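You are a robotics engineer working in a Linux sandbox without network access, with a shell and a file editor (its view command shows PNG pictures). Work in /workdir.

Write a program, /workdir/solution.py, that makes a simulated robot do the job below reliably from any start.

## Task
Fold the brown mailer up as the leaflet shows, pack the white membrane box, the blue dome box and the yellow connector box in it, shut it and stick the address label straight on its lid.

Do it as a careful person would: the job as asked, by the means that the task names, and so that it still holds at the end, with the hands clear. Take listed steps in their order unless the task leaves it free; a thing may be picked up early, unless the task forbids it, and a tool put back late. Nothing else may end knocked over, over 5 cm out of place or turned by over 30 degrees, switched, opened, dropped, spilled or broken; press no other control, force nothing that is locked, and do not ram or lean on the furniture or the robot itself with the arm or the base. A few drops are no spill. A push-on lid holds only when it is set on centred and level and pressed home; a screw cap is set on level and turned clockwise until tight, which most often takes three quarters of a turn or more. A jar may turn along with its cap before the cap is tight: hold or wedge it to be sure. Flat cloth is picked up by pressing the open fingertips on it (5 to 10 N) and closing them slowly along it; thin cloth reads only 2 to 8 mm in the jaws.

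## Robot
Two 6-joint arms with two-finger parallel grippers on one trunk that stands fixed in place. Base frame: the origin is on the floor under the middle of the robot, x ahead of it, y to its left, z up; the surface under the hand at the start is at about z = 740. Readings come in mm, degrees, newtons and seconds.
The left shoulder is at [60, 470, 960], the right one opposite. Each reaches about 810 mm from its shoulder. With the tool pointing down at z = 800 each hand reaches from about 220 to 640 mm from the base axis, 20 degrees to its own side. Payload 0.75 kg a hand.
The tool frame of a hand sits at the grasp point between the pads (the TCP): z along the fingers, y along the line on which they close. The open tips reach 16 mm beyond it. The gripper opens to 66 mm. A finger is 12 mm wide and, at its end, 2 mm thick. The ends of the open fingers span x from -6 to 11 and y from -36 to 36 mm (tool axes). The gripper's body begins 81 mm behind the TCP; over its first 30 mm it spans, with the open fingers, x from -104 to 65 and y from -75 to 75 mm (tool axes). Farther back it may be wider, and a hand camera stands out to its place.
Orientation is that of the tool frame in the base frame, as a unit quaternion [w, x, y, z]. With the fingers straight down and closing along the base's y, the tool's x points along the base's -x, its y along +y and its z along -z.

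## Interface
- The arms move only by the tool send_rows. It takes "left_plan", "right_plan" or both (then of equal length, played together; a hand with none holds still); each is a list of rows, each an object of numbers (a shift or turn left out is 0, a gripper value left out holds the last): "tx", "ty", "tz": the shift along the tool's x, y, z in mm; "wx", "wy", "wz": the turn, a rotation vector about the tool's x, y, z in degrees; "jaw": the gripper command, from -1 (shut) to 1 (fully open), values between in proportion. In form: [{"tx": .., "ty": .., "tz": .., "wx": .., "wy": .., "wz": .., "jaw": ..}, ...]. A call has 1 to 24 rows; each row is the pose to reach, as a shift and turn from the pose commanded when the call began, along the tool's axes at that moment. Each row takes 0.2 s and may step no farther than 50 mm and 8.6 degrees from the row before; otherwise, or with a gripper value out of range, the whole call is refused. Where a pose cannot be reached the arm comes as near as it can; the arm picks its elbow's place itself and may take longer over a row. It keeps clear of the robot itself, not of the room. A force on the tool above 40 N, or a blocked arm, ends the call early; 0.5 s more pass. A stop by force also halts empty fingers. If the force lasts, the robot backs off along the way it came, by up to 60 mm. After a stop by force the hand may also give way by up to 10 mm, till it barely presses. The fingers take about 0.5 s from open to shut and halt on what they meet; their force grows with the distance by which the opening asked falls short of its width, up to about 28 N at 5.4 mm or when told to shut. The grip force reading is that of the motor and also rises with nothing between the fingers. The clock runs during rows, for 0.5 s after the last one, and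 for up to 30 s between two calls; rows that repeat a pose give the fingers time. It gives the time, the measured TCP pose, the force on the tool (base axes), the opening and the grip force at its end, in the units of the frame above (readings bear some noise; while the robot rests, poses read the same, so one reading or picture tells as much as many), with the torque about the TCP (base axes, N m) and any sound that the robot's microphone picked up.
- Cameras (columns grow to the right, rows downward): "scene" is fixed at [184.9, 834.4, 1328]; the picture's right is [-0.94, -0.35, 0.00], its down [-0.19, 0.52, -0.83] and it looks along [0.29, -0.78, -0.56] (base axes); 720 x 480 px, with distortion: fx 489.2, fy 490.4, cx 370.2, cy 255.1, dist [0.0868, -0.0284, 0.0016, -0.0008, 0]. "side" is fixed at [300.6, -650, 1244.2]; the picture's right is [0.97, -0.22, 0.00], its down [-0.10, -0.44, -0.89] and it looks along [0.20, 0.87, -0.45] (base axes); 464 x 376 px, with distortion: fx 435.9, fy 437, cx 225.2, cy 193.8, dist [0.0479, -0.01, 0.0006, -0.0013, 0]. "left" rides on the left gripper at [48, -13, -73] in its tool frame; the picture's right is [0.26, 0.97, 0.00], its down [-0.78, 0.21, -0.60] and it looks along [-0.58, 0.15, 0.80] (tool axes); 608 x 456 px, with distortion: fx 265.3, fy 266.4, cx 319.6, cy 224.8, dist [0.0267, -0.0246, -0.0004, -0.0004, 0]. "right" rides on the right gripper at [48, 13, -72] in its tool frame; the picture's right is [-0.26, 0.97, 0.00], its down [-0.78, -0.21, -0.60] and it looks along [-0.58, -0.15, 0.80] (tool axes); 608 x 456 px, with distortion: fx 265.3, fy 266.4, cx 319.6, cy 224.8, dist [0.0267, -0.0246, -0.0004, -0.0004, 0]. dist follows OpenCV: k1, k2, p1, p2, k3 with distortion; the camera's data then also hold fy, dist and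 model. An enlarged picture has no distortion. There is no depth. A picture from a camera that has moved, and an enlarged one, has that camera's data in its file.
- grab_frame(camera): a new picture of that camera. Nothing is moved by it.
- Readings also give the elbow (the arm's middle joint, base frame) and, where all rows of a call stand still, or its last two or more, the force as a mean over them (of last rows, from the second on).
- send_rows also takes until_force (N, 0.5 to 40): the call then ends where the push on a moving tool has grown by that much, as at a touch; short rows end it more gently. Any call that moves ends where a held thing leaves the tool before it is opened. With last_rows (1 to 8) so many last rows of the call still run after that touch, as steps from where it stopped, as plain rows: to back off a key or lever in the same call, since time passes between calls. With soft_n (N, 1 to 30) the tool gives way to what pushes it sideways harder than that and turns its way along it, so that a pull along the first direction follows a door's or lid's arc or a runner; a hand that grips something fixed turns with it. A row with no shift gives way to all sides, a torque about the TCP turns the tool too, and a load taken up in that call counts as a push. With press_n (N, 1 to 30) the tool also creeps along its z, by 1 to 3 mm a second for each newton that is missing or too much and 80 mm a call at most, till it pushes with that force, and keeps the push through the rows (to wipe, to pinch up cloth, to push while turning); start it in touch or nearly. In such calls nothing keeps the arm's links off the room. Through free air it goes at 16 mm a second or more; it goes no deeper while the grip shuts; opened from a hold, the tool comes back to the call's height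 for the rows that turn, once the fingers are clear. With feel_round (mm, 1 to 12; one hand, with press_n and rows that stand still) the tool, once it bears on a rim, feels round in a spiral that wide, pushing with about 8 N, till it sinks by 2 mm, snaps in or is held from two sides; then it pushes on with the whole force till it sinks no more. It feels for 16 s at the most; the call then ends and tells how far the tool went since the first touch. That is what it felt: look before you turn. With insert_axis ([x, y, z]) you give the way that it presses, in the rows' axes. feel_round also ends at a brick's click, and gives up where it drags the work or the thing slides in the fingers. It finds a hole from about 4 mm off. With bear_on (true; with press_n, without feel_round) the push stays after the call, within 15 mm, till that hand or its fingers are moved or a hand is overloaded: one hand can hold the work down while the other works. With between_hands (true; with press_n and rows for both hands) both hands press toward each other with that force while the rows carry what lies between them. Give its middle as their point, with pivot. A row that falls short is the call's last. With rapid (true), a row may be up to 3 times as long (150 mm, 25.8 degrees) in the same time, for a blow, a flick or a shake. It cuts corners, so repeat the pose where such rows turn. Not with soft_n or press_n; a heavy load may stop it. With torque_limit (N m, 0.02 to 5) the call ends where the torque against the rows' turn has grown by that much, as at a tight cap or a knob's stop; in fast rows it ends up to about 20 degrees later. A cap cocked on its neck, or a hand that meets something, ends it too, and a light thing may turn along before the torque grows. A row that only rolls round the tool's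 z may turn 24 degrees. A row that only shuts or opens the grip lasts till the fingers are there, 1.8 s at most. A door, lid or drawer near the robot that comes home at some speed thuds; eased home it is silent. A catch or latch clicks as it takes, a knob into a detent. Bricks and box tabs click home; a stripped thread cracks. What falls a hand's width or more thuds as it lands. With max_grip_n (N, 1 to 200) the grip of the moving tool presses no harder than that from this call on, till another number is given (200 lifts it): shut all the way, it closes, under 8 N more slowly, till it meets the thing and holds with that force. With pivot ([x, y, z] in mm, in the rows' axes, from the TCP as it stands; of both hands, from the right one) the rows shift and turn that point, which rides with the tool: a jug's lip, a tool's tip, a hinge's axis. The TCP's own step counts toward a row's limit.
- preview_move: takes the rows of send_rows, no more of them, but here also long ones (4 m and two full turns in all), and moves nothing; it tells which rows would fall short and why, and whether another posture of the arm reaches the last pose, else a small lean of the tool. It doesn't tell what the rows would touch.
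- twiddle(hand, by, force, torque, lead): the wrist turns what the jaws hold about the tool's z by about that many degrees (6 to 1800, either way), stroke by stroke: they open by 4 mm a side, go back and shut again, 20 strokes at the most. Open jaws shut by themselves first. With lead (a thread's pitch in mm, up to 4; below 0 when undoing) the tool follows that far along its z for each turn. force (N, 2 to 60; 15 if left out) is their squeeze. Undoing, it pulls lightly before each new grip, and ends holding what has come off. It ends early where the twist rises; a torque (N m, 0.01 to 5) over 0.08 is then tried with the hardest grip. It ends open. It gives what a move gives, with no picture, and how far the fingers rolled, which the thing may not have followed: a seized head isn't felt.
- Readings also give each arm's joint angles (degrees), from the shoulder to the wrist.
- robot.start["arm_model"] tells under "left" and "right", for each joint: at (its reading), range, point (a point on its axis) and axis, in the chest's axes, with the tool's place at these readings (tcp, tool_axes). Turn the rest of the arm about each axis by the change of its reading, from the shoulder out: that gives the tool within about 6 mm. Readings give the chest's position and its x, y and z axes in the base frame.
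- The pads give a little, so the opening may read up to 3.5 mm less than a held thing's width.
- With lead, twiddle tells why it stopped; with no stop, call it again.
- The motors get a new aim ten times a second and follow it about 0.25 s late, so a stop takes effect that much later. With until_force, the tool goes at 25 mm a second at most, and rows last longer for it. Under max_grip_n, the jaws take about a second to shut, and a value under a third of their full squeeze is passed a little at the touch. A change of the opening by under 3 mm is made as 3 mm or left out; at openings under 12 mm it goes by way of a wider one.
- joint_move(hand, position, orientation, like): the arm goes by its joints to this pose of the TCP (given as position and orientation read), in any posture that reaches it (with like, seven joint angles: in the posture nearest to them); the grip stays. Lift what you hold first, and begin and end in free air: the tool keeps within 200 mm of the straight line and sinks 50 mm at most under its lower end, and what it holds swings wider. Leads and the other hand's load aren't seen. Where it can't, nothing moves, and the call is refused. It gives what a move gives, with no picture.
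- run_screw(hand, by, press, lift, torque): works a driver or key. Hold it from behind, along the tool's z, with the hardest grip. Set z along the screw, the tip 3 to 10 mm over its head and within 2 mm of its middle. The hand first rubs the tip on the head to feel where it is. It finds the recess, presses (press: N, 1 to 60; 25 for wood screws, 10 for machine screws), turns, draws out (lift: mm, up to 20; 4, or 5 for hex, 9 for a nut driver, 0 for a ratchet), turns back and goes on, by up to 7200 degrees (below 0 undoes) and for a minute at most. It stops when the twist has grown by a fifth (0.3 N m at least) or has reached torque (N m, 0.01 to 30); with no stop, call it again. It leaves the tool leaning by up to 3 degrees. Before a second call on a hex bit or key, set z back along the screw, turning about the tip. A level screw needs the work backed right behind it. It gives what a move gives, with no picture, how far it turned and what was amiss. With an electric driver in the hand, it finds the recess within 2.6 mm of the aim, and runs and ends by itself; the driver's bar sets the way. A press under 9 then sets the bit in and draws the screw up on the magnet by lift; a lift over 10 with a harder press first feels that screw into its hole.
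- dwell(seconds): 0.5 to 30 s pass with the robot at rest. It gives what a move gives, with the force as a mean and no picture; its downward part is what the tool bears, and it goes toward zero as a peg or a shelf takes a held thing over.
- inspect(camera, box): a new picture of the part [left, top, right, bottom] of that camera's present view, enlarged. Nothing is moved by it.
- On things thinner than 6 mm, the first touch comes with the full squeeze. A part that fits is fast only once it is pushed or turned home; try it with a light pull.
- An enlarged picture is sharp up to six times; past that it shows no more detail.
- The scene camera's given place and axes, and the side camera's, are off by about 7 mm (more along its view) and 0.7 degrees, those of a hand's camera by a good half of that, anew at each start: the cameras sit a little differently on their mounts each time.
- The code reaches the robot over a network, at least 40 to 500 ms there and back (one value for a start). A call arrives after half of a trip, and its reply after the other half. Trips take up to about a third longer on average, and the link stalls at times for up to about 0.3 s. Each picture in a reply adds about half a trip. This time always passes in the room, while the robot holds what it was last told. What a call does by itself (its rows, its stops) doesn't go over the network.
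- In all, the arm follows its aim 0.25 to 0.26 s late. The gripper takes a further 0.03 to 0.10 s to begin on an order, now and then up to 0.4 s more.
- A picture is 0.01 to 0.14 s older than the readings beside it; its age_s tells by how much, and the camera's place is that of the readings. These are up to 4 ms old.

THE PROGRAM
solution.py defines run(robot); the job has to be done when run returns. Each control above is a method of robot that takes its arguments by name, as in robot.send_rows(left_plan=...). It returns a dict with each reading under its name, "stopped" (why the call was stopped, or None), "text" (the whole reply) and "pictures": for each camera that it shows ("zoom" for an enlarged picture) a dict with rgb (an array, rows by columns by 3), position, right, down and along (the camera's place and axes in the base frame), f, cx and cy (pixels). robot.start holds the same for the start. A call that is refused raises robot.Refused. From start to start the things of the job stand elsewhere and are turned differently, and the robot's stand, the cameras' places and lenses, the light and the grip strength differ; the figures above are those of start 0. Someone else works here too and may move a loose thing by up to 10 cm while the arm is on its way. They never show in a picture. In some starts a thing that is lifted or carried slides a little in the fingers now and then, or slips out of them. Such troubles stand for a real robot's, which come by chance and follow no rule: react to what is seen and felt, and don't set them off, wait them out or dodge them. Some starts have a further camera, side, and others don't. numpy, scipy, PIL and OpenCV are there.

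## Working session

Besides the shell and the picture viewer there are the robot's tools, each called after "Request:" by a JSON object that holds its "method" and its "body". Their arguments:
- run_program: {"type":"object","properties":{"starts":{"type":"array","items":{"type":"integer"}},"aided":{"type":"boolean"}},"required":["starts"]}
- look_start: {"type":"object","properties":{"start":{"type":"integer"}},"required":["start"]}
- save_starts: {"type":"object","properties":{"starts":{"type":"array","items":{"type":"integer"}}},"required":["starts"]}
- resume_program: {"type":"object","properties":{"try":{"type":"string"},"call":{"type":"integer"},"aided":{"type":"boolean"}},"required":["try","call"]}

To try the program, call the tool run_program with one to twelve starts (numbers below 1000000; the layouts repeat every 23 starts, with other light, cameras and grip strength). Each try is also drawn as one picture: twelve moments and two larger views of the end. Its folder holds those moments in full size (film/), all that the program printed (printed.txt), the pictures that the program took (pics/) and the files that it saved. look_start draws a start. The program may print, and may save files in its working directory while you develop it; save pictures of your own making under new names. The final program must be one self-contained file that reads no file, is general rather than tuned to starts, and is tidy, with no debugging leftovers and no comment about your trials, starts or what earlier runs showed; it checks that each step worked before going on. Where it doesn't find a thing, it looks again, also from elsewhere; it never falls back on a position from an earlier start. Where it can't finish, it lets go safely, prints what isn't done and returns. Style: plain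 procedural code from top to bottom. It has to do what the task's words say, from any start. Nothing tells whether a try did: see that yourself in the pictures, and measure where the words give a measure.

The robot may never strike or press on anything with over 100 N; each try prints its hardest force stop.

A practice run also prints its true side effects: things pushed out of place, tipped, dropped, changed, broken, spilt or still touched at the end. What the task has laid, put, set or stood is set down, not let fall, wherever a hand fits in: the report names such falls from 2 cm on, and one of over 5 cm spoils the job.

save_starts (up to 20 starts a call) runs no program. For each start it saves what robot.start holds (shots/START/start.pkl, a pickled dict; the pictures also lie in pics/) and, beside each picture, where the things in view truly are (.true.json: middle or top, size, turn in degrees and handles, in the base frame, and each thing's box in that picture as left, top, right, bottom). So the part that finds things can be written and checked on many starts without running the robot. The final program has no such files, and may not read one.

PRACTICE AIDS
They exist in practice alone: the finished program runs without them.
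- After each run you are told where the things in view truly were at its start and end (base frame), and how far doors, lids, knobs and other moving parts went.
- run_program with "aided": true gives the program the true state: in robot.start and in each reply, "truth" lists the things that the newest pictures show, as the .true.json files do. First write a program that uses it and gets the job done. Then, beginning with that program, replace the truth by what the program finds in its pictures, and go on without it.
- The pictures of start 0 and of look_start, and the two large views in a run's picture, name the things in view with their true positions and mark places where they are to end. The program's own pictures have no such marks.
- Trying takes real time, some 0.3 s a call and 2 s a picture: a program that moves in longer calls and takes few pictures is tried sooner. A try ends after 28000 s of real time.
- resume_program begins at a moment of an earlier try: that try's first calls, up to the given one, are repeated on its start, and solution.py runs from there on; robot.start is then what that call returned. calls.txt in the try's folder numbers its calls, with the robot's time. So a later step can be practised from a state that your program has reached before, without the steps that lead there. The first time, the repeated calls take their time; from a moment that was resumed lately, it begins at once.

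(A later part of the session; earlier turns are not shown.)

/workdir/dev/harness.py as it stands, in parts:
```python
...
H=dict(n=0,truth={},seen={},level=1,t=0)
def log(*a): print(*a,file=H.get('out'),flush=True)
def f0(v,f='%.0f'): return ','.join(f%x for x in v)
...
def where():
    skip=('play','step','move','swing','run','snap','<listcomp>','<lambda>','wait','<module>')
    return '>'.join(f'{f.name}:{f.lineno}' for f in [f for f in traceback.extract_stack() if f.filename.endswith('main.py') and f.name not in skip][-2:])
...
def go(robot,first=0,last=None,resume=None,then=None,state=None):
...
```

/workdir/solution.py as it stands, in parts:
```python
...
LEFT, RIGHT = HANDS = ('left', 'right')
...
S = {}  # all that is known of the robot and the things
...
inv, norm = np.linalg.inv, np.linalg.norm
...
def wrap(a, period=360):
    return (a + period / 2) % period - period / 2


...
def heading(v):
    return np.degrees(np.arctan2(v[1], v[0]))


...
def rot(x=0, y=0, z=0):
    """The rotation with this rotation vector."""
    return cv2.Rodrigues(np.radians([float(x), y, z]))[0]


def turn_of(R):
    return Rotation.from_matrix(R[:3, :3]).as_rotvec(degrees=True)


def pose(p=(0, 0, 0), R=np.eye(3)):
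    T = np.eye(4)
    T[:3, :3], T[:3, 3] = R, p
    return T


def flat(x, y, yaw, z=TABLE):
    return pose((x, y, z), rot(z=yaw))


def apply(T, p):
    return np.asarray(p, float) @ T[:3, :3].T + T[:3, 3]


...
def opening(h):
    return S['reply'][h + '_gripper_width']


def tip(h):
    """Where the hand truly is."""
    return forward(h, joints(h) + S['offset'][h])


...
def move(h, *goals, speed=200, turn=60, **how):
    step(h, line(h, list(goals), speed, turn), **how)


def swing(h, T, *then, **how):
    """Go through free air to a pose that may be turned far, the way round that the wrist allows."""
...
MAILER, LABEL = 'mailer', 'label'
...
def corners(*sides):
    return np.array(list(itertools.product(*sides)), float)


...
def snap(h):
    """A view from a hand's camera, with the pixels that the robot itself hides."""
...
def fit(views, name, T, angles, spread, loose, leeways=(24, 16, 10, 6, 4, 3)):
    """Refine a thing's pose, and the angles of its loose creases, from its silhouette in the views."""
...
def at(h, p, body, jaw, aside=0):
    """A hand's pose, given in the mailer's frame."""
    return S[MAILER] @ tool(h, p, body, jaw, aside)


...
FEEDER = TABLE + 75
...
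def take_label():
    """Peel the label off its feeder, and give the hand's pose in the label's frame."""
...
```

View /workdir/tmp/a.png

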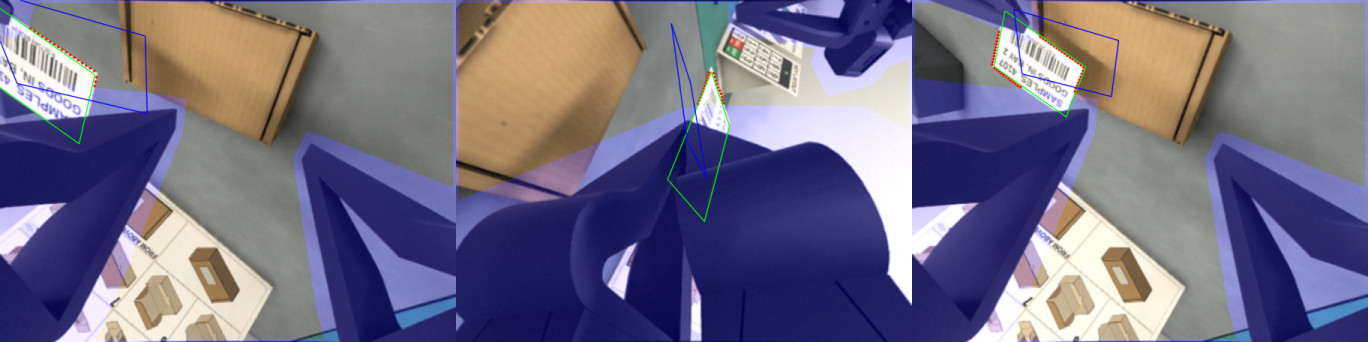

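```bash
cd /workdir; cat dev/harness.py; cat dev/batch.py; cat dev/nips.py; cat runs/112_start46/solution.py; for r in 111 112; do dev/py /workdir/dev/nips.py $r | cut -c1-220; done
```

```text
"development wrapper round main.py: logs against the truth, keeps views and states"
import sys,pickle,copy,traceback,time,os
sys.path[:0]=['/workdir','/workdir/dev']
import main
from main import *
np.set_printoptions(suppress=True,precision=1,linewidth=220,floatmode='fixed')
cv2.setNumThreads(1)
H=dict(n=0,truth={},seen={},level=1,t=0)
def log(*a): print(*a,file=H.get('out'),flush=True)
def f0(v,f='%.0f'): return ','.join(f%x for x in v)
def snapshot(): return copy.deepcopy({k:(v if k!='reply' else {a:b for a,b in v.items() if a!='pictures'}) for k,v in S.items() if k not in('robot','views')})
def where():
    skip=('play','step','move','swing','run','snap','<listcomp>','<lambda>','wait','<module>')
    return '>'.join(f'{f.name}:{f.lineno}' for f in [f for f in traceback.extract_stack() if f.filename.endswith('main.py') and f.name not in skip][-2:])
NAMES={'brown mailer':MAILER,'white membrane box':WHITE,'blue dome box':BLUE,'yellow connector box':YELLOW,'address label':LABEL}
def panel(n):
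    n=n[len('brown mailer '):]
    for a,b in (('wall top','top'),(' wall',''),('lid wing','wing'),(' flap','')): n=n.replace(a,b)
    return n
def digest(truth):
    D={'angles':{}}
    for t in truth or []:
        if t['name'] in NAMES: D[NAMES[t['name']]]=(*t['centre'],t['yaw'],t['tilt'])
        elif t['name'].startswith('brown mailer') and 'now' in t: D['angles'][panel(t['name'])]=t['now']
    return D
def short(n): return ''.join(w[0] for w in n.split()) if ' ' in n else n
class Proxy:
    def __init__(s,robot): s.robot=robot; s.start=robot.start; s.Refused=robot.Refused
    def __getattr__(s,name):
        def call(**k):
            if name=='preview_move':
                r=s.robot.preview_move(**k); H['n']+=1; log('#%d preview'%H['n'],r['text'][:200].replace('\n',' ')); return r
            r=getattr(s.robot,name)(**k); H['n']+=1; H['t']=r.get('t',H['t']); D=digest(r.get('truth')); H['truth']=D
            pickle.dump((H['n'],{a:b for a,b in r.items() if a not in('pictures','text','arm_model')}),H['replies']); H['replies'].flush()
            if name in('grab_frame','inspect'):
                shot={a:b for a,b in list(r['pictures'].values())[0].items() if a!='rgb'}
                pickle.dump(dict(n=H['n'],hand=k['camera'],shot=shot,reply={a:b for a,b in r.items() if a!='pictures'},S=snapshot(),truth=D,where=where()),H['views']); H['views'].flush()
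                cv2.imwrite('v%03d.png'%H['n'],np.uint8(list(r['pictures'].values())[0]['rgb'])[:,:,::-1],[cv2.IMWRITE_PNG_COMPRESSION,1])
                return r
            extra=[re.sub(r'stopped: stopped in row (\d+) .(.).*?: the (held|force)(.*? at \d+ N)?.*',lambda m:'STOP %s%s %s%s'%(m[2],m[1],m[3],(m[4] or '')[-5:]),f'{a}: {str(v)[:100]}') for a,v in r.items() if not a.startswith(('stopped in','left_','right_','chest','left joints','right joints','stops so')) and a not in('t','text','pictures','truth','arm_model') and v]
            new={a:v for a,v in D['angles'].items() if abs(v-H['seen'].get(a,0))>1.5}; H['seen'].update(new)
            hs=[h for h in HANDS if h+'_plan' in k or k.get('hand')==h]; I=inv(S.get(MAILER,np.eye(4))); o=[]
            for h in hs:
                T=forward(h,np.delete(r[h+'_joint angles'],2)+S['offset'][h]); F=r[h+'_contact_force']
                o.append(f"{h[0]}{f0((I@T)[:3,3])} e{f0((I@T-I@S['goal'][h])[:3,3])} w{r[h+'_gripper_width']:.0f}/{r[h+'_grip_force']:.0f}"+(' F'+f0(F) if norm(F)>7 else ''))
            m=D.get(MAILER); ms=f0(m) if m and m!=H.get('m') else ''; H['m']=m or H.get('m')
            print('#%d %.0f'%(H['n'],H['t']),where(),*o,ms,*sorted('%s=%.0f'%(short(a),v) for a,v in new.items()),*extra,file=H['full'],flush=True)
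            if extra: print('#%d'%H['n'],where().split('>')[-1],*extra,file=H['out'].f[0],flush=True)
            return r
        return call
class Both:
    def __init__(s,*f): s.f=f
    def write(s,x): [f.write(x) for f in s.f]
    def flush(s): [f.flush() for f in s.f]
def errors(name,T):
    t=H['truth'].get(name)
    if not t: return '?'
    T=inv(S.get('bias',np.eye(4)))@T
    return f0([*(T[:2,3]-t[:2]),wrap(heading(T[:,0])-t[3],360 if name==MAILER else 180)],'%.1f')
def go(robot,first=0,last=None,resume=None,then=None,state=None):
    H['full']=open('full.txt','w'); H['out']=Both(open('out.txt','w'),H['full']); H['views']=open('views.pkl','wb'); keep=open('states.pkl','wb'); H['replies']=open('replies.pkl','wb')
    with suppress(KeyError): begin(Proxy(robot))
    if resume:
        import glob; A=[]
        for d in glob.glob(f'/workdir/runs/{resume}_*'): A+=load(d+'/states.pkl')
        a=min(A,key=lambda a:abs(a['t']-robot.start['t'])); S.update(a['S']); H['n']=a['n']; S['reply']=robot.start
        first=[s[0] for s in main.STEPS].index(a['next']); log('resumed',a['next'],a['t'],robot.start['t'])
    if state: S.update(state['S']); H['n']=state['n']; first=[s[0] for s in main.STEPS].index(state['next'])
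    try:
        for i,(what,do,*args) in list(enumerate(main.STEPS))[first:]:
            pickle.dump(dict(t=H['t'] or robot.start['t'],n=H['n'],next=what,S=snapshot()),keep); keep.flush()
            log('==',what,'#%d %.0fs cpu %.0f'%(H['n'],H['t'],time.process_time()))
            if what==last: break
            if carry_out(do,args): log('GAVE UP'); break
        else: main.stand_clear()
        if then: then()
    except Exception as e:
        log('FAIL',repr(e)[:300],*[f'{f.name}:{f.lineno}' for f in traceback.extract_tb(e.__traceback__) if f.filename.endswith(('main.py','harness.py','solution.py'))][1:])
    pickle.dump(dict(t=H['t'],n=H['n'],next=None,S=snapshot()),open('end.pkl','wb'))
    log('end #%d %.0fs cpu %.0f'%(H['n'],H['t'],time.process_time()))
def load(fn):
    f=open(fn,'rb'); A=[]
    while f.peek(1): A.append(pickle.load(f))
    return A
class Replay:
    def __init__(s,d,rec): s.d,s.rec=d,rec
    def grab_frame(s,camera):
        return {**s.rec['reply'],'pictures':{camera:{**s.rec['shot'],'rgb':cv2.imread('%s/v%03d.png'%(s.d,s.rec['n']))[:,:,::-1]}}}
def view_of(d,rec,**over):
    S.clear(); S.update(copy.deepcopy(rec['S'])); S.update(over); S['robot']=Replay(d,rec); H['truth']=rec['truth']; return snap(rec['hand'])
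def paint(view,pairs=()):
    im=np.clip(np.exp(view['log'])-10,0,255)[:,:,::-1].astype(np.uint8).copy(); im[view['hidden']>0,0]=np.minimum(im[view['hidden']>0,0].astype(int)+70,255)
    for v in pairs:
        for e in v[2]: cv2.circle(im,tuple(np.int32(e*16).tolist()),20,(0,0,255),-1,cv2.LINE_AA,4)
    return im
def wire(im,view,name,T,angles={},colour=(0,255,0)):
    m=SHAPES[name]
    for n,F in frames(angles,name).items():
        P=apply(inv(eye(view))@T@F,[(x,y,m['thickness']) for x,y in m['panels'][n][3]])
        if P[:,2].min()>10: cv2.polylines(im,[np.int32(pixels(view,P)*16)],True,colour,1,cv2.LINE_AA,4)
    return im
def sheet(ims,cols=3,w=456,fn='/workdir/tmp/a.png'):
    ims=[cv2.resize(i,(w,w*i.shape[0]//i.shape[1]),interpolation=cv2.INTER_AREA) for i in ims]; ims+=[ims[0]*0]*(-len(ims)%cols)
    cv2.imwrite(fn,np.vstack([np.hstack(ims[i:i+cols]) for i in range(0,len(ims),cols)]))
_track,_fit,_locate,_snap,_search=main.track,main.fit,main.locate,main.snap,main.search
def fit_(*a,**k):
    f=_fit(*a,**k); H.setdefault('fits',[]).append(f); return f
def snap_(h):
    v=_snap(h); v['truth']=H['truth']; v['n']=H['n']; return v
def search_(*a,**k):
    r=_search(*a,**k); H['score']=r[1]; return r
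def t_count():
    S['nb']=S.get('nb',0)+1; return True
def merged(views):
    D={}; A={}
    for v in views: D.update(v['truth']); A.update(v['truth'].get('angles',{}))
    H['truth']={**D,'angles':A}; return H['truth']
def track_(views,guesses,*a,**k):
    H['fits']=[]; D=merged(views); before=errors(MAILER,S[MAILER]); ok=_track(views,guesses,*a,**k); f=next((f for f in H['fits'] if f['angles'] is S['angles']),H['fits'][-1])
    if ok and MAILER in D and 'prise' in where() and t_count(): t=D[MAILER]; S['bias']=mix(S.get('bias',np.eye(4)),S[MAILER]@inv(flat(t[0],t[1],t[3])),1/S['nb'])
    A=D['angles']; off={n:S['angles'].get(n,0)-v for n,v in A.items()}; names={n for g in guesses for n in g}
    log('#%d'%H['n'],where().split('>')[0],'LOOK' if ok else 'LOST','%.2f/%d'%(f['share'],f['hits']),'was',before,'is',errors(MAILER,S[MAILER]),
        *['%s=%s%s'%(short(n),'%.0f'%A[n] if n in A else '~%.0f'%S['angles'][n],'%+.0f'%off[n] if n in off else '') for n in sorted(names|{n for n in off if abs(off[n])>4})])
    if H.get('cheat') and MAILER in D:
        t=D[MAILER]; T=S.get('bias',np.eye(4))@flat(t[0],t[1],t[3])
        if span(T,S[MAILER],*((5,2.5) if 'bias' in S else (14,5)))>1: S[MAILER]=T; log('   CHEAT pose')
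        S['angles'].update({n:A[n] for n in off if abs(off[n])>10}); return True
    return ok
def locate_(name,views,*a,**k):
    H['fits']=[]; merged(views); ok=_locate(name,views,*a,**k); f=H['fits'][-1]
    log('#%d'%H['n'],where().split('>')[-1],name,'ok' if ok else 'LOST','%.2f %.2f/%d'%(H['score'],f['share'],f['hits']),f0([*f['pose'][:2,3],heading(f['pose'][:,0])]),errors(name,f['pose'])); return ok
main.track,main.fit,main.locate,main.snap,main.search=track_,fit_,locate_,snap_,search_; snap=snap_
_clear=main.stand_clear
def clear_():
    e=sys.exc_info()[1]
    if e: log('#%d TROUBLE'%H['n'],str(e)[:70],*[f'{f.name}:{f.lineno}' for f in traceback.extract_tb(e.__traceback__) if f.name not in('play','step','move','swing','carry_out')])
    if e and H['t']>H.get('limit',1e9): raise RuntimeError('time limit')
    _clear()
main.stand_clear=clear_

class Rerun:
    "answers from the record of an earlier try up to call `until`, then hands over to the robot"
    def __init__(s,robot,d,until):
        s.robot,s.d,s.until=robot,'/workdir/runs/'+d,until; s.start=robot.start; s.Refused=robot.Refused
        s.V={r['n']:r for r in load(s.d+'/views.pkl')}; s.R=dict(load(s.d+'/replies.pkl')) if os.path.exists(s.d+'/replies.pkl') else {}
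    def __getattr__(s,name):
        def call(**k):
            n=H['n']+1
            if n>s.until: return getattr(s.robot,name)(**k)
            if name=='grab_frame': return {**s.R.get(n,{}),**Replay(s.d,s.V[n]).grab_frame(**k)}
            if n==s.until: return s.start
            return {'text':'',**(s.R.get(n) or s.V[min(m for m in s.V if m>n)]['S']['reply'])}
        return call
def again(robot,d,until,last=None,then=None):
    a=[a for a in load(f'/workdir/runs/{d}/states.pkl') if a['n']<=until][-1]
    go(Rerun(robot,d,until),last=last,then=then,state=a)
import sys
sys.path.insert(0,'/workdir/dev')
from harness import *
def run(robot):
    H['limit']=1100
    go(robot)
import pickle,geo,main,stands
from main import *
L=pickle.load(open('/workdir/tmp/labels.pkl','rb'))
def nip(slope,skew): return pose((27,-13.5,.3),rot(y=-slope))@tool(RIGHT,np.zeros(3),toward(skew),Z)
C=[(24,-15),(45,-30),(50,-27),(56,-30),(56,-23),(56,-15),(56,5)]
print(C)
rows=[]
for s in range(23):
    l=L[s]; l=l[0] if isinstance(l,list) else l
    T=flat(l[0],l[1],l[-1],815) if np.ndim(l)==1 else l
    SH={'shelf':(geo.hull(geo.box((stands.FRONT[s]+248,900),(-900,stands.EDGE[s]-26),(0,1500)),600),np.eye(4))}
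    o=[]
    for sl,sk in C:
        a=20*toward(1.6*sk); g=[];j=[];p=[]
        for d in (a+40*Z,a+sl/4*Z,(0,0,0),(-10,-10,55),(-10,-10,95)):
            q=inverse(RIGHT,T@pose(d)@nip(sl,sk)); P=geo.parts(RIGHT,q,26); g.append(geo.gap(P,SH)[0]); r=geo.report({RIGHT:q},{RIGHT:26}); p.append(r[0][1]); j.append(r[2][1])
        o.append('%3d/%3d/%3d'%(min(min(g),99),min(min(p),99),min(min(j),99)))
    rows.append((T[0,3],'%2d (%d,%d,%d) sh(%d,%d) '%(s,T[0,3],T[1,3],heading(T[:,0]),stands.FRONT[s]+248,stands.EDGE[s]-26)+' '.join(o)))
for r in sorted(rows): print(r[1])
import sys
sys.path.insert(0,'/workdir/dev')
from harness import *
def run(robot):
    H['limit']=1300
    rng=np.random.default_rng(int(abs(robot.start['left_position'][0]*10)))
    todo={b:rng.random()<p for b,p in ((WHITE,.4),(BLUE,.4),(YELLOW,.5))}
    _move=main.move
    def move_(h,*goals,**k):
        fr=sys._getframe(1)
        if fr.f_code.co_name=='carry_in' and len(goals)==3 and todo.pop(fr.f_locals['name'],0):
            name=fr.f_locals['name']; x=rng.uniform(-125,fr.f_locals['x']-12); w=SHAPES[name]['width']
            _move(h,goals[0],fr.f_locals['hand'](x,-8,80),speed=150); stay(h,2,jaw=w+8); stay(h,2,jaw=w-12)
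            m,b=H['truth'].get(MAILER),H['truth'].get(name)
            log('DROP',name,'%.0f'%x,f0([*apply(inv(flat(m[0],m[1],m[3])),b[:3]),wrap(b[3]-m[3],180),b[4]]) if m and b else b)
            goals=goals[1:]
        _move(h,*goals,**k)
    main.move=move_
    go(robot)
[(24, -15), (45, -30), (50, -27), (56, -30), (56, -23), (56, -15), (56, 5)]
 4 (296,-261,-85) sh(483,-446)  99/ 27/ 86  99/ 19/ 43  99/ 22/ 38  99/ 21/ 14  99/ 31/ 30  99/ 41/ 45  61/ 64/ 81
15 (297,-247,-121) sh(483,-496)  99/-17/ -4  99/-10/ -1  99/ -3/ 10  99/  0/ -1  99/  5/ -3  99/ 13/ 14  99/ 28/ 31
 7 (298,-356,-114) sh(483,-546)  99/ -3/ 75  99/ -8/-380  99/  1/  0  99/  6/  5  99/ 13/  6  99/ 19/ 34  99/ 43/ 69
12 (299,-358,-80) sh(483,-546)  87/ 40/ 83  99/ 24/ 94  99/ 29/ 83  99/ 26/ 71  99/ 33/ 70  95/ 44/ 75  65/ 72/ 99
21 (307,-271,-107) sh(483,-496)  99/ 14/ 79  99/  1/  0  99/ 10/  5  99/ 13/  4  99/ 21/ -2  99/ 32/ 11  93/ 60/ 58
20 (359,-267,-77) sh(533,-446)  68/ 99/ 79  99/ 70/ 72  99/ 74/ 63  99/ 67/ 45  99/ 80/ 53  79/ 96/ 63  59/ 99/ 99
10 (361,-313,-105) sh(533,-496)  99/ 37/ 86  99/ 39/ 21  99/ 46/ 16  99/ 45/  3  99/ 53/ 13  99/ 64/ 35  80/ 99/ 74
 9 (377,-387,-103) sh(483,-546)  76/ 48/ 84  99/ 53/ 65  97/ 57/ 56  99/ 55/ 35  83/ 64/ 48  63/ 77/ 56  17/ 99/ 92
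13 (389,-201,-102) sh(483,-396)  61/ 60/ 83  93/ 62/ -7  84/ 70/ -9  90/ 68/ -7  75/ 77/ -6  56/ 90/ 15  37/ 99/ 64
14 (390,-335,-106) sh(533,-496)  99/ 49/ 85  99/ 60/ 32  99/ 68/ 27  99/ 66/  9  99/ 75/ 22  99/ 87/ 39  54/ 99/ 80
18 (392,-356,-75) sh(483,-496) -18/ 99/ 70  26/ 99/ 94  20/ 99/ 85  32/ 99/ 72  15/ 99/ 76   4/ 99/ 85  -5/ 99/ 93
 6 (396,-384,-73) sh(483,-546) -16/ 99/ 67  17/ 99/ 99  20/ 99/ 93  30/ 99/ 80  19/ 99/ 84  19/ 99/ 93 -16/ 99/ 90
16 (404,-292,-110) sh(483,-546)  74/ 49/ 85  99/ 62/ 11  99/ 74/  0  99/ 76/  0  99/ 86/  0  89/ 97/ 24  87/ 99/ 68
 8 (423,-205,-67) sh(433,-446) -36/ 99/ 62  21/ 99/ 76  21/ 99/ 69  37/ 99/ 54  23/ 99/ 62  23/ 99/ 76  32/ 99/ 73
 5 (427,-260,-81) sh(433,-496)   4/ 99/ 72  56/ 99/ 66  55/ 99/ 58  63/ 99/ 41  50/ 99/ 50  26/ 99/ 63  30/ 99/ 86
17 (431,-264,-127) sh(433,-496)  54/ 41/ 18  85/ 65/  2  88/ 76/  9  99/ 82/ -5  88/ 91/  9  74/ 99/ -4  53/ 99/ 41
19 (434,-215,-87) sh(433,-496)  25/ 99/ 74  85/ 99/ 40  79/ 99/ 36  98/ 99/ 18  78/ 99/ 33  74/ 99/ 47  63/ 99/ 86
 2 (448,-313,-84) sh(433,-546)  -4/ 99/ 69  49/ 99/ 74  47/ 99/ 67  58/ 99/ 50  43/ 99/ 58  24/ 99/ 71  26/ 99/ 84
 0 (510,-199,-97) sh(533,-396)  -8/ 99/ 67  28/ 99/ 21  26/ 99/ 18  40/ 99/  3  37/ 99/ 19  37/ 99/ 39   0/ 99/ 71
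 3 (513,-253,-101) sh(483,-446) -14/ 99/ 70  14/ 99/ 25  22/ 99/ 23  37/ 99/  5  33/ 99/ 22  28/ 99/ 40 -14/ 99/ 76
 1 (534,-313,-93) sh(533,-596)  47/ 99/ 60  96/ 99/ 58  98/ 99/ 53  99/ 99/ 37  94/ 99/ 49  81/ 99/ 66  78/ 99/ 65
22 (585,-258,-83) sh(533,-546)   7/ 99/ 39  55/ 99/ 68  65/ 99/ 64  84/ 99/ 49  80/ 99/ 65  78/ 99/ 63  77/ 99/ 35
11 (586,-211,-129) sh(533,-446)  42/ 99/ 27  90/ 99/ -4  91/ 99/ -9  99/ 99/ 29  93/ 99/ 15  79/ 99/ 12  48/ 99/ 58
[(24, -15), (45, -30), (50, -27), (56, -30), (56, -23), (56, -15), (56, 5)]
 4 (296,-261,-85) sh(483,-446)  99/ 27/ 86  99/ 19/ 43  99/ 22/ 38  99/ 21/ 14  99/ 31/ 30  99/ 41/ 45  61/ 64/ 81
15 (297,-247,-121) sh(483,-496)  99/-17/ -4  99/-10/ -1  99/ -3/ 10  99/  0/ -1  99/  5/ -3  99/ 13/ 14  99/ 28/ 31
 7 (298,-356,-114) sh(483,-546)  99/ -3/ 75  99/ -8/-380  99/  1/  0  99/  6/  5  99/ 13/  6  99/ 19/ 34  99/ 43/ 69
12 (299,-358,-80) sh(483,-546)  87/ 40/ 83  99/ 24/ 94  99/ 29/ 83  99/ 26/ 71  99/ 33/ 70  95/ 44/ 75  65/ 72/ 99
21 (307,-271,-107) sh(483,-496)  99/ 14/ 79  99/  1/  0  99/ 10/  5  99/ 13/  4  99/ 21/ -2  99/ 32/ 11  93/ 60/ 58
20 (359,-267,-77) sh(533,-446)  68/ 99/ 79  99/ 70/ 72  99/ 74/ 63  99/ 67/ 45  99/ 80/ 53  79/ 96/ 63  59/ 99/ 99
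10 (361,-313,-105) sh(533,-496)  99/ 37/ 86  99/ 39/ 21  99/ 46/ 16  99/ 45/  3  99/ 53/ 13  99/ 64/ 35  80/ 99/ 74
 9 (377,-387,-103) sh(483,-546)  76/ 48/ 84  99/ 53/ 65  97/ 57/ 56  99/ 55/ 35  83/ 64/ 48  63/ 77/ 56  17/ 99/ 92
13 (389,-201,-102) sh(483,-396)  61/ 60/ 83  93/ 62/ -7  84/ 70/ -9  90/ 68/ -7  75/ 77/ -6  56/ 90/ 15  37/ 99/ 64
14 (390,-335,-106) sh(533,-496)  99/ 49/ 85  99/ 60/ 32  99/ 68/ 27  99/ 66/  9  99/ 75/ 22  99/ 87/ 39  54/ 99/ 80
18 (392,-356,-75) sh(483,-496) -18/ 99/ 70  26/ 99/ 94  20/ 99/ 85  32/ 99/ 72  15/ 99/ 76   4/ 99/ 85  -5/ 99/ 93
 6 (396,-384,-73) sh(483,-546) -16/ 99/ 67  17/ 99/ 99  20/ 99/ 93  30/ 99/ 80  19/ 99/ 84  19/ 99/ 93 -16/ 99/ 90
16 (404,-292,-110) sh(483,-546)  74/ 49/ 85  99/ 62/ 11  99/ 74/  0  99/ 76/  0  99/ 86/  0  89/ 97/ 24  87/ 99/ 68
 8 (423,-205,-67) sh(433,-446) -36/ 99/ 62  21/ 99/ 76  21/ 99/ 69  37/ 99/ 54  23/ 99/ 62  23/ 99/ 76  32/ 99/ 73
 5 (427,-260,-81) sh(433,-496)   4/ 99/ 72  56/ 99/ 66  55/ 99/ 58  63/ 99/ 41  50/ 99/ 50  26/ 99/ 63  30/ 99/ 86
17 (431,-264,-127) sh(433,-496)  54/ 41/ 18  85/ 65/  2  88/ 76/  9  99/ 82/ -5  88/ 91/  9  74/ 99/ -4  53/ 99/ 41
19 (434,-215,-87) sh(433,-496)  25/ 99/ 74  85/ 99/ 40  79/ 99/ 36  98/ 99/ 18  78/ 99/ 33  74/ 99/ 47  63/ 99/ 86
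 2 (448,-313,-84) sh(433,-546)  -4/ 99/ 69  49/ 99/ 74  47/ 99/ 67  58/ 99/ 50  43/ 99/ 58  24/ 99/ 71  26/ 99/ 84
 0 (510,-199,-97) sh(533,-396)  -8/ 99/ 67  28/ 99/ 21  26/ 99/ 18  40/ 99/  3  37/ 99/ 19  37/ 99/ 39   0/ 99/ 71
 3 (513,-253,-101) sh(483,-446) -14/ 99/ 70  14/ 99/ 25  22/ 99/ 23  37/ 99/  5  33/ 99/ 22  28/ 99/ 40 -14/ 99/ 76
 1 (534,-313,-93) sh(533,-596)  47/ 99/ 60  96/ 99/ 58  98/ 99/ 53  99/ 99/ 37  94/ 99/ 49  81/ 99/ 66  78/ 99/ 65
22 (585,-258,-83) sh(533,-546)   7/ 99/ 39  55/ 99/ 68  65/ 99/ 64  84/ 99/ 49  80/ 99/ 65  78/ 99/ 63  77/ 99/ 35
11 (586,-211,-129) sh(533,-446)  42/ 99/ 27  90/ 99/ -4  91/ 99/ -9  99/ 99/ 29  93/ 99/ 15  79/ 99/ 12  48/ 99/ 58
```

```bash
cd /workdir
cat > dev/labeltest.py <<'E'
import sys
sys.path.insert(0,'/workdir/dev')
from harness import *
def test():
    _step=main.step
    def step_(h,*a,**k):
        _step(h,*a,**k)
        if 'take_label' in where().split('>')[-1] and tip(RIGHT)[2,3]<FEEDER+70:
            snap(RIGHT); t=H['truth'].get(LABEL); I=inv(S[LABEL])
            log(' #%d tip'%H['n'],f0((I@tip(RIGHT))[:3,3]),'w%.1f'%opening(RIGHT),'F',f0(S['reply']['right_contact_force']),'label',f0([*apply(I,t[:3]),wrap(t[3]-heading(S[LABEL][:,0])),t[4]]) if t else None)
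    main.step=step_
    grip=take_label(); main.step=_step
    S[MAILER]=flat(368,102,-79)
    def holder(slope,z=0): return S[MAILER] @ pose((22 - 38, 0, 51 + z), rot(y=-slope)) @ pose((38, 0, 0)) @ grip
    swing(RIGHT,holder(24,85)); swing(LEFT, at(LEFT, (90, 0, 150), (.45, 0, 1), -X), jaw=66); move(RIGHT,holder(24,24))
    vs=[snap(h) for h in HANDS]; T0=tip(RIGHT)
    for own in (vs[:1],vs):
        R=[fit(own, LABEL, T0 @ inv(grip)@flat(*sh,0), {}, (15, 15, 4, 10, 12, 20), {}, (30, 20, 12, 6, 4, 3)) for sh in corners((0,-15,15),(0,-12,12),(0,))]
        f=max(R,key=lambda f:f['share']); D=inv(T0@inv(grip))@f['pose']; g=inv(f['pose'])@T0
        log('FIT %.2f (%.2f)'%(f['share'],R[0]['share']),f['hits'],f0(D[:3,3]),'turn',f0(turn_of(D)),'tip',f0(g[:3,3]))
def run(robot):
    H['limit']=300
    go(robot,last='make room',then=test)
E
cp dev/labeltest.py solution.py
```

```text
(no output)
```

Request:
{"method": "run_program", "body": {"starts": [72,2004,2027,2001,2002,2003,2006,2007,2009,2019,2023,2016], "aided": true}}

```text
start 72: the program ran to its end; ended at 89 s after 66 calls; force stops 0; side effects: pk label is still touched; picture: runs/118_start72/film.png
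truly, at the start (base frame, mm): brown mailer middle [324.0, 47.0, 741.0], turned -99.0 degrees; white membrane box middle [504.0, 283.0, 748.0], turned 157.0 degrees; brown mailer inside top [328.0, 47.0, 743.0], turned -99.0 degrees; blue dome box middle [519.0, 430.0, 748.0], turned -121.0 degrees; yellow connector box middle [435.0, 376.0, 748.0], turned -102.0 degrees; address label middle [513.0, -253.0, 815.0], turned -101.0 degrees; brown mailer right outer wall middle [305.0, -69.0, 741.0], turned to -0.0 degrees (shut 90.0, open 0.0); brown mailer right wall top middle [301.0, -97.0, 741.0], turned to 0.0 degrees (shut 90.0, open 0.0); brown mailer right front ear middle [236.0, -50.0, 741.0], turned to -0.0 degrees (shut 90.0, open 0.0); brown mailer right inner wall middle [297.0, -123.0, 741.0], turned to 0.0 degrees (shut 90.0, open 0.0); brown mailer right back ear middle [377.0, -73.0, 741.0], turned to 0.0 degrees (shut 90.0, open 0.0); brown mailer front wall middle [253.0, 59.0, 741.0], turned to 0.0 degrees (shut 90.0, open 0.0); brown mailer back wall middle [397.0, 36.0, 741.0], turned to -0.0 degrees (shut 90.0, open 0.0); brown mailer right lid wing middle [452.0, -74.0, 741.0], turned to 0.0 degrees (shut 90.0, open 0.0); brown mailer left inner wall middle [352.0, 218.0, 741.0], turned to 0.0 degrees (shut 90.0, open 0.0); brown mailer lid middle [467.0, 24.0, 741.0], turned to -0.0 degrees (shut 90.0, open 0.0)
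truly, at the end (base frame, mm): brown mailer middle [324.0, 47.0, 741.0], turned -99.0 degrees; white membrane box middle [504.0, 283.0, 748.0], turned 157.0 degrees; brown mailer inside top [328.0, 47.0, 743.0], turned -99.0 degrees; blue dome box middle [519.0, 430.0, 748.0], turned -121.0 degrees; yellow connector box middle [435.0, 376.0, 748.0], turned -102.0 degrees; address label middle [382.0, 79.0, 827.0], turned -84.0 degrees; brown mailer back wall middle [397.0, 36.0, 741.0], turned to -0.0 degrees (shut 90.0, open 0.0); brown mailer lid middle [467.0, 24.0, 741.0], turned to -0.0 degrees (shut 90.0, open 0.0); brown mailer right back ear middle [377.0, -73.0, 741.0], turned to 0.0 degrees (shut 90.0, open 0.0); brown mailer left back ear middle [413.0, 145.0, 741.0], turned to 0.0 degrees (shut 90.0, open 0.0); brown mailer front wall middle [253.0, 59.0, 741.0], turned to 0.0 degrees (shut 90.0, open 0.0); brown mailer left wall top middle [348.0, 191.0, 741.0], turned to 0.0 degrees (shut 90.0, open 0.0); brown mailer right outer wall middle [305.0, -69.0, 741.0], turned to -0.0 degrees (shut 90.0, open 0.0); brown mailer left inner wall middle [352.0, 218.0, 741.0], turned to 0.0 degrees (shut 90.0, open 0.0); brown mailer left outer wall middle [343.0, 164.0, 741.0], turned to -0.0 degrees (shut 90.0, open 0.0); brown mailer right lid wing middle [452.0, -74.0, 741.0], turned to 0.0 degrees (shut 90.0, open 0.0)
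truly, parts that move: brown mailer right outer wall turns from 90 (shut) to 0 (open) degrees: -0 at the start, -0 to -0 on the way, -0 at the end; brown mailer right wall top turns from 90 (shut) to 0 (open) degrees: 0 at the start, 0 to 0 on the way, 0 at the end; brown mailer right front ear turns from 90 (shut) to 0 (open) degrees: -0 at the start, -0 to -0 on the way, -0 at the end; brown mailer right inner wall turns from 90 (shut) to 0 (open) degrees: 0 at the start, 0 to 0 on the way, 0 at the end; brown mailer right back ear turns from 90 (shut) to 0 (open) degrees: 0 at the start, 0 to 0 on the way, 0 at the end; brown mailer front wall turns from 90 (shut) to 0 (open) degrees: 0 at the start, 0 to 0 on the way, 0 at the end; brown mailer back wall turns from 90 (shut) to 0 (open) degrees: -0 at the start, -0 to -0 on the way, -0 at the end; brown mailer right lid wing turns from 90 (shut) to 0 (open) degrees: 0 at the start, 0 to 0 on the way, 0 at the end

start 2004: the program ran to its end; ended at 65 s after 66 calls; force stops 0; side effects: pk label is still touched; picture: runs/118_start2004/film.png
truly, at the start (base frame, mm): brown mailer middle [324.0, 47.0, 741.0], turned -99.0 degrees; white membrane box middle [504.0, 283.0, 748.0], turned 157.0 degrees; brown mailer inside top [328.0, 47.0, 743.0], turned -99.0 degrees; blue dome box middle [519.0, 430.0, 748.0], turned -121.0 degrees; yellow connector box middle [435.0, 376.0, 748.0], turned -102.0 degrees; address label middle [513.0, -253.0, 815.0], turned -101.0 degrees; brown mailer right outer wall middle [305.0, -69.0, 741.0], turned to -0.0 degrees (shut 90.0, open 0.0); brown mailer right wall top middle [301.0, -97.0, 741.0], turned to 0.0 degrees (shut 90.0, open 0.0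); brown mailer right front ear middle [236.0, -50.0, 741.0], turned to -0.0 degrees (shut 90.0, open 0.0); brown mailer right inner wall middle [297.0, -123.0, 741.0], turned to 0.0 degrees (shut 90.0, open 0.0); brown mailer right back ear middle [377.0, -73.0, 741.0], turned to 0.0 degrees (shut 90.0, open 0.0); brown mailer front wall middle [253.0, 59.0, 741.0], turned to 0.0 degrees (shut 90.0, open 0.0); brown mailer back wall middle [397.0, 36.0, 741.0], turned to -0.0 degrees (shut 90.0, open 0.0); brown mailer right lid wing middle [452.0, -74.0, 741.0], turned to 0.0 degrees (shut 90.0, open 0.0); brown mailer lid middle [467.0, 24.0, 741.0], turned to -0.0 degrees (shut 90.0, open 0.0); brown mailer left inner wall middle [352.0, 218.0, 741.0], turned to 0.0 degrees (shut 90.0, open 0.0)
truly, at the end (base frame, mm): brown mailer middle [324.0, 47.0, 741.0], turned -99.0 degrees; white membrane box middle [504.0, 283.0, 748.0], turned 157.0 degrees; brown mailer inside top [328.0, 47.0, 743.0], turned -99.0 degrees; blue dome box middle [519.0, 430.0, 748.0], turned -121.0 degrees; yellow connector box middle [435.0, 376.0, 748.0], turned -102.0 degrees; address label middle [381.0, 75.0, 828.0], turned -83.0 degrees; brown mailer back wall middle [397.0, 36.0, 741.0], turned to -0.0 degrees (shut 90.0, open 0.0); brown mailer lid middle [467.0, 24.0, 741.0], turned to -0.0 degrees (shut 90.0, open 0.0); brown mailer right back ear middle [377.0, -73.0, 741.0], turned to 0.0 degrees (shut 90.0, open 0.0); brown mailer left back ear middle [413.0, 145.0, 741.0], turned to 0.0 degrees (shut 90.0, open 0.0); brown mailer front wall middle [253.0, 59.0, 741.0], turned to 0.0 degrees (shut 90.0, open 0.0); brown mailer left wall top middle [348.0, 191.0, 741.0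], turned to 0.0 degrees (shut 90.0, open 0.0); brown mailer left inner wall middle [352.0, 218.0, 741.0], turned to 0.0 degrees (shut 90.0, open 0.0); brown mailer right outer wall middle [305.0, -69.0, 741.0], turned to -0.0 degrees (shut 90.0, open 0.0); brown mailer left outer wall middle [343.0, 164.0, 741.0], turned to -0.0 degrees (shut 90.0, open 0.0); brown mailer right lid wing middle [452.0, -74.0, 741.0], turned to 0.0 degrees (shut 90.0, open 0.0)
truly, parts that move: brown mailer right outer wall turns from 90 (shut) to 0 (open) degrees: -0 at the start, -0 to -0 on the way, -0 at the end; brown mailer right wall top turns from 90 (shut) to 0 (open) degrees: 0 at the start, 0 to 0 on the way, 0 at the end; brown mailer right front ear turns from 90 (shut) to 0 (open) degrees: -0 at the start, -0 to -0 on the way, -0 at the end; brown mailer right inner wall turns from 90 (shut) to 0 (open) degrees: 0 at the start, 0 to 0 on the way, 0 at the end; brown mailer right back ear turns from 90 (shut) to 0 (open) degrees: 0 at the start, 0 to 0 on the way, 0 at the end; brown mailer front wall turns from 90 (shut) to 0 (open) degrees: 0 at the start, 0 to 0 on the way, 0 at the end; brown mailer back wall turns from 90 (shut) to 0 (open) degrees: -0 at the start, -0 to -0 on the way, -0 at the end; brown mailer right lid wing turns from 90 (shut) to 0 (open) degrees: 0 at the start, 0 to 0 on the way, 0 at the end

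start 2027: the program ran to its end; ended at 63 s after 66 calls; force stops 0; side effects: pk label is still touched; picture: runs/118_start2027/film.png
truly, at the start (base frame, mm): brown mailer middle [324.0, 47.0, 741.0], turned -99.0 degrees; white membrane box middle [503.0, 283.0, 748.0], turned 157.0 degrees; brown mailer inside top [328.0, 47.0, 743.0], turned -99.0 degrees; blue dome box middle [519.0, 430.0, 748.0], turned -121.0 degrees; yellow connector box middle [434.0, 376.0, 748.0], turned -102.0 degrees; address label middle [513.0, -253.0, 815.0], turned -101.0 degrees; brown mailer right outer wall middle [305.0, -69.0, 741.0], turned to -0.0 degrees (shut 90.0, open 0.0); brown mailer right front ear middle [236.0, -50.0, 741.0], turned to -0.0 degrees (shut 90.0, open 0.0); brown mailer right wall top middle [301.0, -97.0, 741.0], turned to 0.0 degrees (shut 90.0, open 0.0); brown mailer front wall middle [253.0, 59.0, 741.0], turned to 0.0 degrees (shut 90.0, open 0.0); brown mailer right back ear middle [377.0, -73.0, 741.0], turned to 0.0 degrees (shut 90.0, open 0.0); brown mailer right inner wall middle [297.0, -123.0, 741.0], turned to 0.0 degrees (shut 90.0, open 0.0); brown mailer back wall middle [397.0, 36.0, 741.0], turned to -0.0 degrees (shut 90.0, open 0.0); brown mailer left inner wall middle [352.0, 218.0, 741.0], turned to 0.0 degrees (shut 90.0, open 0.0); brown mailer left wall top middle [348.0, 191.0, 741.0], turned to 0.0 degrees (shut 90.0, open 0.0); brown mailer right lid wing middle [452.0, -74.0, 741.0], turned to 0.0 degrees (shut 90.0, open 0.0)
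truly, at the end (base frame, mm): brown mailer middle [324.0, 47.0, 741.0], turned -99.0 degrees; white membrane box middle [503.0, 283.0, 748.0], turned 157.0 degrees; brown mailer inside top [328.0, 47.0, 743.0], turned -99.0 degrees; blue dome box middle [519.0, 430.0, 748.0], turned -121.0 degrees; yellow connector box middle [434.0, 376.0, 748.0], turned -102.0 degrees; address label middle [376.0, 78.0, 830.0], turned -79.0 degrees; brown mailer back wall middle [397.0, 36.0, 741.0], turned to -0.0 degrees (shut 90.0, open 0.0); brown mailer lid middle [467.0, 24.0, 741.0], turned to -0.0 degrees (shut 90.0, open 0.0); brown mailer front wall middle [253.0, 59.0, 741.0], turned to 0.0 degrees (shut 90.0, open 0.0); brown mailer right back ear middle [377.0, -73.0, 741.0], turned to 0.0 degrees (shut 90.0, open 0.0); brown mailer left back ear middle [413.0, 145.0, 741.0], turned to 0.0 degrees (shut 90.0, open 0.0); brown mailer left wall top middle [348.0, 191.0, 741.0], turned to 0.0 degrees (shut 90.0, open 0.0); brown mailer right outer wall middle [305.0, -69.0, 741.0], turned to -0.0 degrees (shut 90.0, open 0.0); brown mailer left inner wall middle [352.0, 218.0, 741.0], turned to 0.0 degrees (shut 90.0, open 0.0); brown mailer left outer wall middle [343.0, 164.0, 741.0], turned to -0.0 degrees (shut 90.0, open 0.0); brown mailer right lid wing middle [452.0, -74.0, 741.0], turned to 0.0 degrees (shut 90.0, open 0.0)
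truly, parts that move: brown mailer right outer wall turns from 90 (shut) to 0 (open) degrees: -0 at the start, -0 to -0 on the way, -0 at the end; brown mailer right front ear turns from 90 (shut) to 0 (open) degrees: -0 at the start, -0 to -0 on the way, -0 at the end; brown mailer right wall top turns from 90 (shut) to 0 (open) degrees: 0 at the start, 0 to 0 on the way, 0 at the end; brown mailer front wall turns from 90 (shut) to 0 (open) degrees: 0 at the start, 0 to 0 on the way, 0 at the end; brown mailer right back ear turns from 90 (shut) to 0 (open) degrees: 0 at the start, 0 to 0 on the way, 0 at the end; brown mailer right inner wall turns from 90 (shut) to 0 (open) degrees: 0 at the start, 0 to 0 on the way, 0 at the end; brown mailer back wall turns from 90 (shut) to 0 (open) degrees: -0 at the start, -0 to -0 on the way, -0 at the end; brown mailer left inner wall turns from 90 (shut) to 0 (open) degrees: 0 at the start, 0 to 0 on the way, 0 at the end

start 2001: the program ran to its end; ended at 85 s after 66 calls; force stops 0; side effects: pk label is still touched; picture: runs/118_start2001/film.png
truly, at the start (base frame, mm): brown mailer middle [393.0, 148.0, 741.0], turned -76.0 degrees; white membrane box middle [458.0, 446.0, 748.0], turned -32.0 degrees; brown mailer inside top [397.0, 149.0, 743.0], turned -76.0 degrees; blue dome box middle [581.0, 359.0, 748.0], turned 99.0 degrees; yellow connector box middle [654.0, 327.0, 748.0], turned 177.0 degrees; address label middle [510.0, -199.0, 815.0], turned -97.0 degrees; brown mailer right front ear middle [350.0, 23.0, 741.0], turned to -0.0 degrees (shut 90.0, open 0.0); brown mailer front wall middle [323.0, 130.0, 741.0], turned to 0.0 degrees (shut 90.0, open 0.0); brown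 mailer right outer wall middle [421.0, 33.0, 741.0], turned to -0.0 degrees (shut 90.0, open 0.0); brown mailer right wall top middle [428.0, 6.0, 741.0], turned to 0.0 degrees (shut 90.0, open 0.0); brown mailer right inner wall middle [435.0, -20.0, 741.0], turned to 0.0 degrees (shut 90.0, open 0.0); brown mailer left inner wall middle [352.0, 316.0, 741.0], turned to 0.0 degrees (shut 90.0, open 0.0); brown mailer left wall top middle [358.0, 289.0, 741.0], turned to 0.0 degrees (shut 90.0, open 0.0); brown mailer left back ear middle [436.0, 272.0, 741.0], turned to 0.0 degrees (shut 90.0, open 0.0); brown mailer left outer wall middle [365.0, 262.0, 741.0], turned to -0.0 degrees (shut 90.0, open 0.0); brown mailer left lid wing middle [510.0, 279.0, 741.0], turned to 0.0 degrees (shut 90.0, open 0.0)
truly, at the end (base frame, mm): brown mailer middle [393.0, 148.0, 741.0], turned -76.0 degrees; white membrane box middle [458.0, 446.0, 748.0], turned -32.0 degrees; brown mailer inside top [397.0, 149.0, 743.0], turned -76.0 degrees; blue dome box middle [581.0, 359.0, 748.0], turned 99.0 degrees; yellow connector box middle [654.0, 327.0, 748.0], turned 177.0 degrees; address label middle [367.0, 86.0, 825.0], turned -84.0 degrees; brown mailer right front ear middle [350.0, 23.0, 741.0], turned to -0.0 degrees (shut 90.0, open 0.0); brown mailer right outer wall middle [421.0, 33.0, 741.0], turned to -0.0 degrees (shut 90.0, open 0.0); brown mailer right wall top middle [428.0, 6.0, 741.0], turned to 0.0 degrees (shut 90.0, open 0.0); brown mailer front wall middle [323.0, 130.0, 741.0], turned to 0.0 degrees (shut 90.0, open 0.0); brown mailer right inner wall middle [435.0, -20.0, 741.0], turned to 0.0 degrees (shut 90.0, open 0.0); brown mailer right back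 ear middle [489.0, 57.0, 741.0], turned to 0.0 degrees (shut 90.0, open 0.0); brown mailer left front ear middle [297.0, 238.0, 741.0], turned to -0.0 degrees (shut 90.0, open 0.0); brown mailer left outer wall middle [365.0, 262.0, 741.0], turned to -0.0 degrees (shut 90.0, open 0.0); brown mailer left wall top middle [358.0, 289.0, 741.0], turned to 0.0 degrees (shut 90.0, open 0.0); brown mailer back wall middle [464.0, 165.0, 741.0], turned to -0.0 degrees (shut 90.0, open 0.0)
truly, parts that move: brown mailer right front ear turns from 90 (shut) to 0 (open) degrees: -0 at the start, -0 to -0 on the way, -0 at the end; brown mailer front wall turns from 90 (shut) to 0 (open) degrees: 0 at the start, 0 to 0 on the way, 0 at the end; brown mailer right outer wall turns from 90 (shut) to 0 (open) degrees: -0 at the start, -0 to -0 on the way, -0 at the end; brown mailer right wall top turns from 90 (shut) to 0 (open) degrees: 0 at the start, 0 to 0 on the way, 0 at the end; brown mailer right inner wall turns from 90 (shut) to 0 (open) degrees: 0 at the start, 0 to 0 on the way, 0 at the end; brown mailer left inner wall turns from 90 (shut) to 0 (open) degrees: 0 at the start, 0 to 0 on the way, 0 at the end; brown mailer left wall top turns from 90 (shut) to 0 (open) degrees: 0 at the start, 0 to 0 on the way, 0 at the end; brown mailer left back ear turns from 90 (shut) to 0 (open) degrees: 0 at the start, 0 to 0 on the way, 0 at the end

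start 2002: the program ran to its end; ended at 69 s after 66 calls; force stops 0; side effects: pk label is still touched; picture: runs/118_start2002/film.png
truly, at the start (base frame, mm): brown mailer middle [379.0, -66.0, 741.0], turned -96.0 degrees; white membrane box middle [553.0, 194.0, 748.0], turned 166.0 degrees; brown mailer inside top [383.0, -67.0, 743.0], turned -96.0 degrees; blue dome box middle [330.0, 232.0, 748.0], turned 34.0 degrees; yellow connector box middle [567.0, 102.0, 748.0], turned -63.0 degrees; address label middle [534.0, -313.0, 815.0], turned -93.0 degrees; brown mailer left inner wall middle [398.0, 105.0, 741.0], turned to 0.0 degrees (shut 90.0, open 0.0); brown mailer left wall top middle [395.0, 79.0, 741.0], turned to 0.0 degrees (shut 90.0, open 0.0); brown mailer right front ear middle [296.0, -169.0, 741.0], turned to -0.0 degrees (shut 90.0, open 0.0); brown mailer left outer wall middle [392.0, 51.0, 741.0], turned to -0.0 degrees (shut 90.0, open 0.0); brown mailer right outer wall middle [366.0, -184.0, 741.0], turned to -0.0 degrees (shut 90.0, open 0.0); brown mailer left front ear middle [320.0, 51.0, 741.0], turned to -0.0 degrees (shut 90.0, open 0.0); brown mailer right wall top middle [363.0, -211.0, 741.0], turned to 0.0 degrees (shut 90.0, open 0.0); brown mailer front wall middle [307.0, -59.0, 741.0], turned to 0.0 degrees (shut 90.0, open 0.0); brown mailer right inner wall middle [360.0, -238.0, 741.0], turned to 0.0 degrees (shut 90.0, open 0.0); brown mailer left back ear middle [462.0, 36.0, 741.0], turned to 0.0 degrees (shut 90.0, open 0.0)
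truly, at the end (base frame, mm): brown mailer middle [379.0, -66.0, 741.0], turned -96.0 degrees; white membrane box middle [553.0, 194.0, 748.0], turned 166.0 degrees; brown mailer inside top [383.0, -67.0, 743.0], turned -96.0 degrees; blue dome box middle [330.0, 232.0, 748.0], turned 34.0 degrees; yellow connector box middle [567.0, 102.0, 748.0], turned -63.0 degrees; address label middle [371.0, 84.0, 827.0], turned -81.0 degrees; brown mailer left outer wall middle [392.0, 51.0, 741.0], turned to -0.0 degrees (shut 90.0, open 0.0); brown mailer left front ear middle [320.0, 51.0, 741.0], turned to -0.0 degrees (shut 90.0, open 0.0); brown mailer left wall top middle [395.0, 79.0, 741.0], turned to 0.0 degrees (shut 90.0, open 0.0); brown mailer left inner wall middle [398.0, 105.0, 741.0], turned to 0.0 degrees (shut 90.0, open 0.0); brown mailer left back ear middle [462.0, 36.0, 741.0], turned to 0.0 degrees (shut 90.0, open 0.0); brown mailer front wall middle [307.0, -59.0, 741.0], turned to 0.0 degrees (shut 90.0, open 0.0); brown mailer back wall middle [452.0, -74.0, 741.0], turned to -0.0 degrees (shut 90.0, open 0.0); brown mailer left lid wing middle [534.0, 17.0, 741.0], turned to 0.0 degrees (shut 90.0, open 0.0); brown mailer lid middle [523.0, -82.0, 741.0], turned to -0.0 degrees (shut 90.0, open 0.0); brown mailer right front ear middle [296.0, -169.0, 741.0], turned to -0.0 degrees (shut 90.0, open 0.0)
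truly, parts that move: brown mailer left inner wall turns from 90 (shut) to 0 (open) degrees: 0 at the start, 0 to 0 on the way, 0 at the end; brown mailer left wall top turns from 90 (shut) to 0 (open) degrees: 0 at the start, 0 to 0 on the way, 0 at the end; brown mailer right front ear turns from 90 (shut) to 0 (open) degrees: -0 at the start, -0 to -0 on the way, -0 at the end; brown mailer left outer wall turns from 90 (shut) to 0 (open) degrees: -0 at the start, -0 to -0 on the way, -0 at the end; brown mailer right outer wall turns from 90 (shut) to 0 (open) degrees: -0 at the start, -0 to -0 on the way, -0 at the end; brown mailer left front ear turns from 90 (shut) to 0 (open) degrees: -0 at the start, -0 to -0 on the way, -0 at the end; brown mailer right wall top turns from 90 (shut) to 0 (open) degrees: 0 at the start, 0 to 0 on the way, 0 at the end; brown mailer front wall turns from 90 (shut) to 0 (open) degrees: 0 at the start, 0 to 0 on the way, 0 at the end

start 2003: the program ran to its end; ended at 61 s after 66 calls; force stops 0; side effects: pk label is still touched; picture: runs/118_start2003/film.png
truly, at the start (base frame, mm): brown mailer middle [341.0, -102.0, 741.0], turned -82.0 degrees; white membrane box middle [430.0, 299.0, 748.0], turned 58.0 degrees; brown mailer inside top [345.0, -102.0, 743.0], turned -82.0 degrees; blue dome box middle [376.0, 180.0, 748.0], turned -138.0 degrees; yellow connector box middle [440.0, 86.0, 748.0], turned 51.0 degrees; address label middle [448.0, -313.0, 815.0], turned -84.0 degrees; label feeder middle [508.0, -306.0, 777.0], turned -84.0 degrees; brown mailer right back ear middle [427.0, -202.0, 741.0], turned to 0.0 degrees (shut 90.0, open 0.0); brown mailer right outer wall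 middle [357.0, -219.0, 741.0], turned to -0.0 degrees (shut 90.0, open 0.0); brown mailer right wall top middle [361.0, -247.0, 741.0], turned to 0.0 degrees (shut 90.0, open 0.0); brown mailer right inner wall middle [364.0, -273.0, 741.0], turned to 0.0 degrees (shut 90.0, open 0.0); brown mailer right lid wing middle [498.0, -181.0, 741.0], turned to 0.0 degrees (shut 90.0, open 0.0); brown mailer right front ear middle [285.0, -221.0, 741.0], turned to -0.0 degrees (shut 90.0, open 0.0); brown mailer back wall middle [413.0, -92.0, 741.0], turned to -0.0 degrees (shut 90.0, open 0.0); brown mailer left inner wall middle [317.0, 69.0, 741.0], turned to 0.0 degrees (shut 90.0, open 0.0); brown mailer lid middle [484.0, -82.0, 741.0], turned to -0.0 degrees (shut 90.0, open 0.0)
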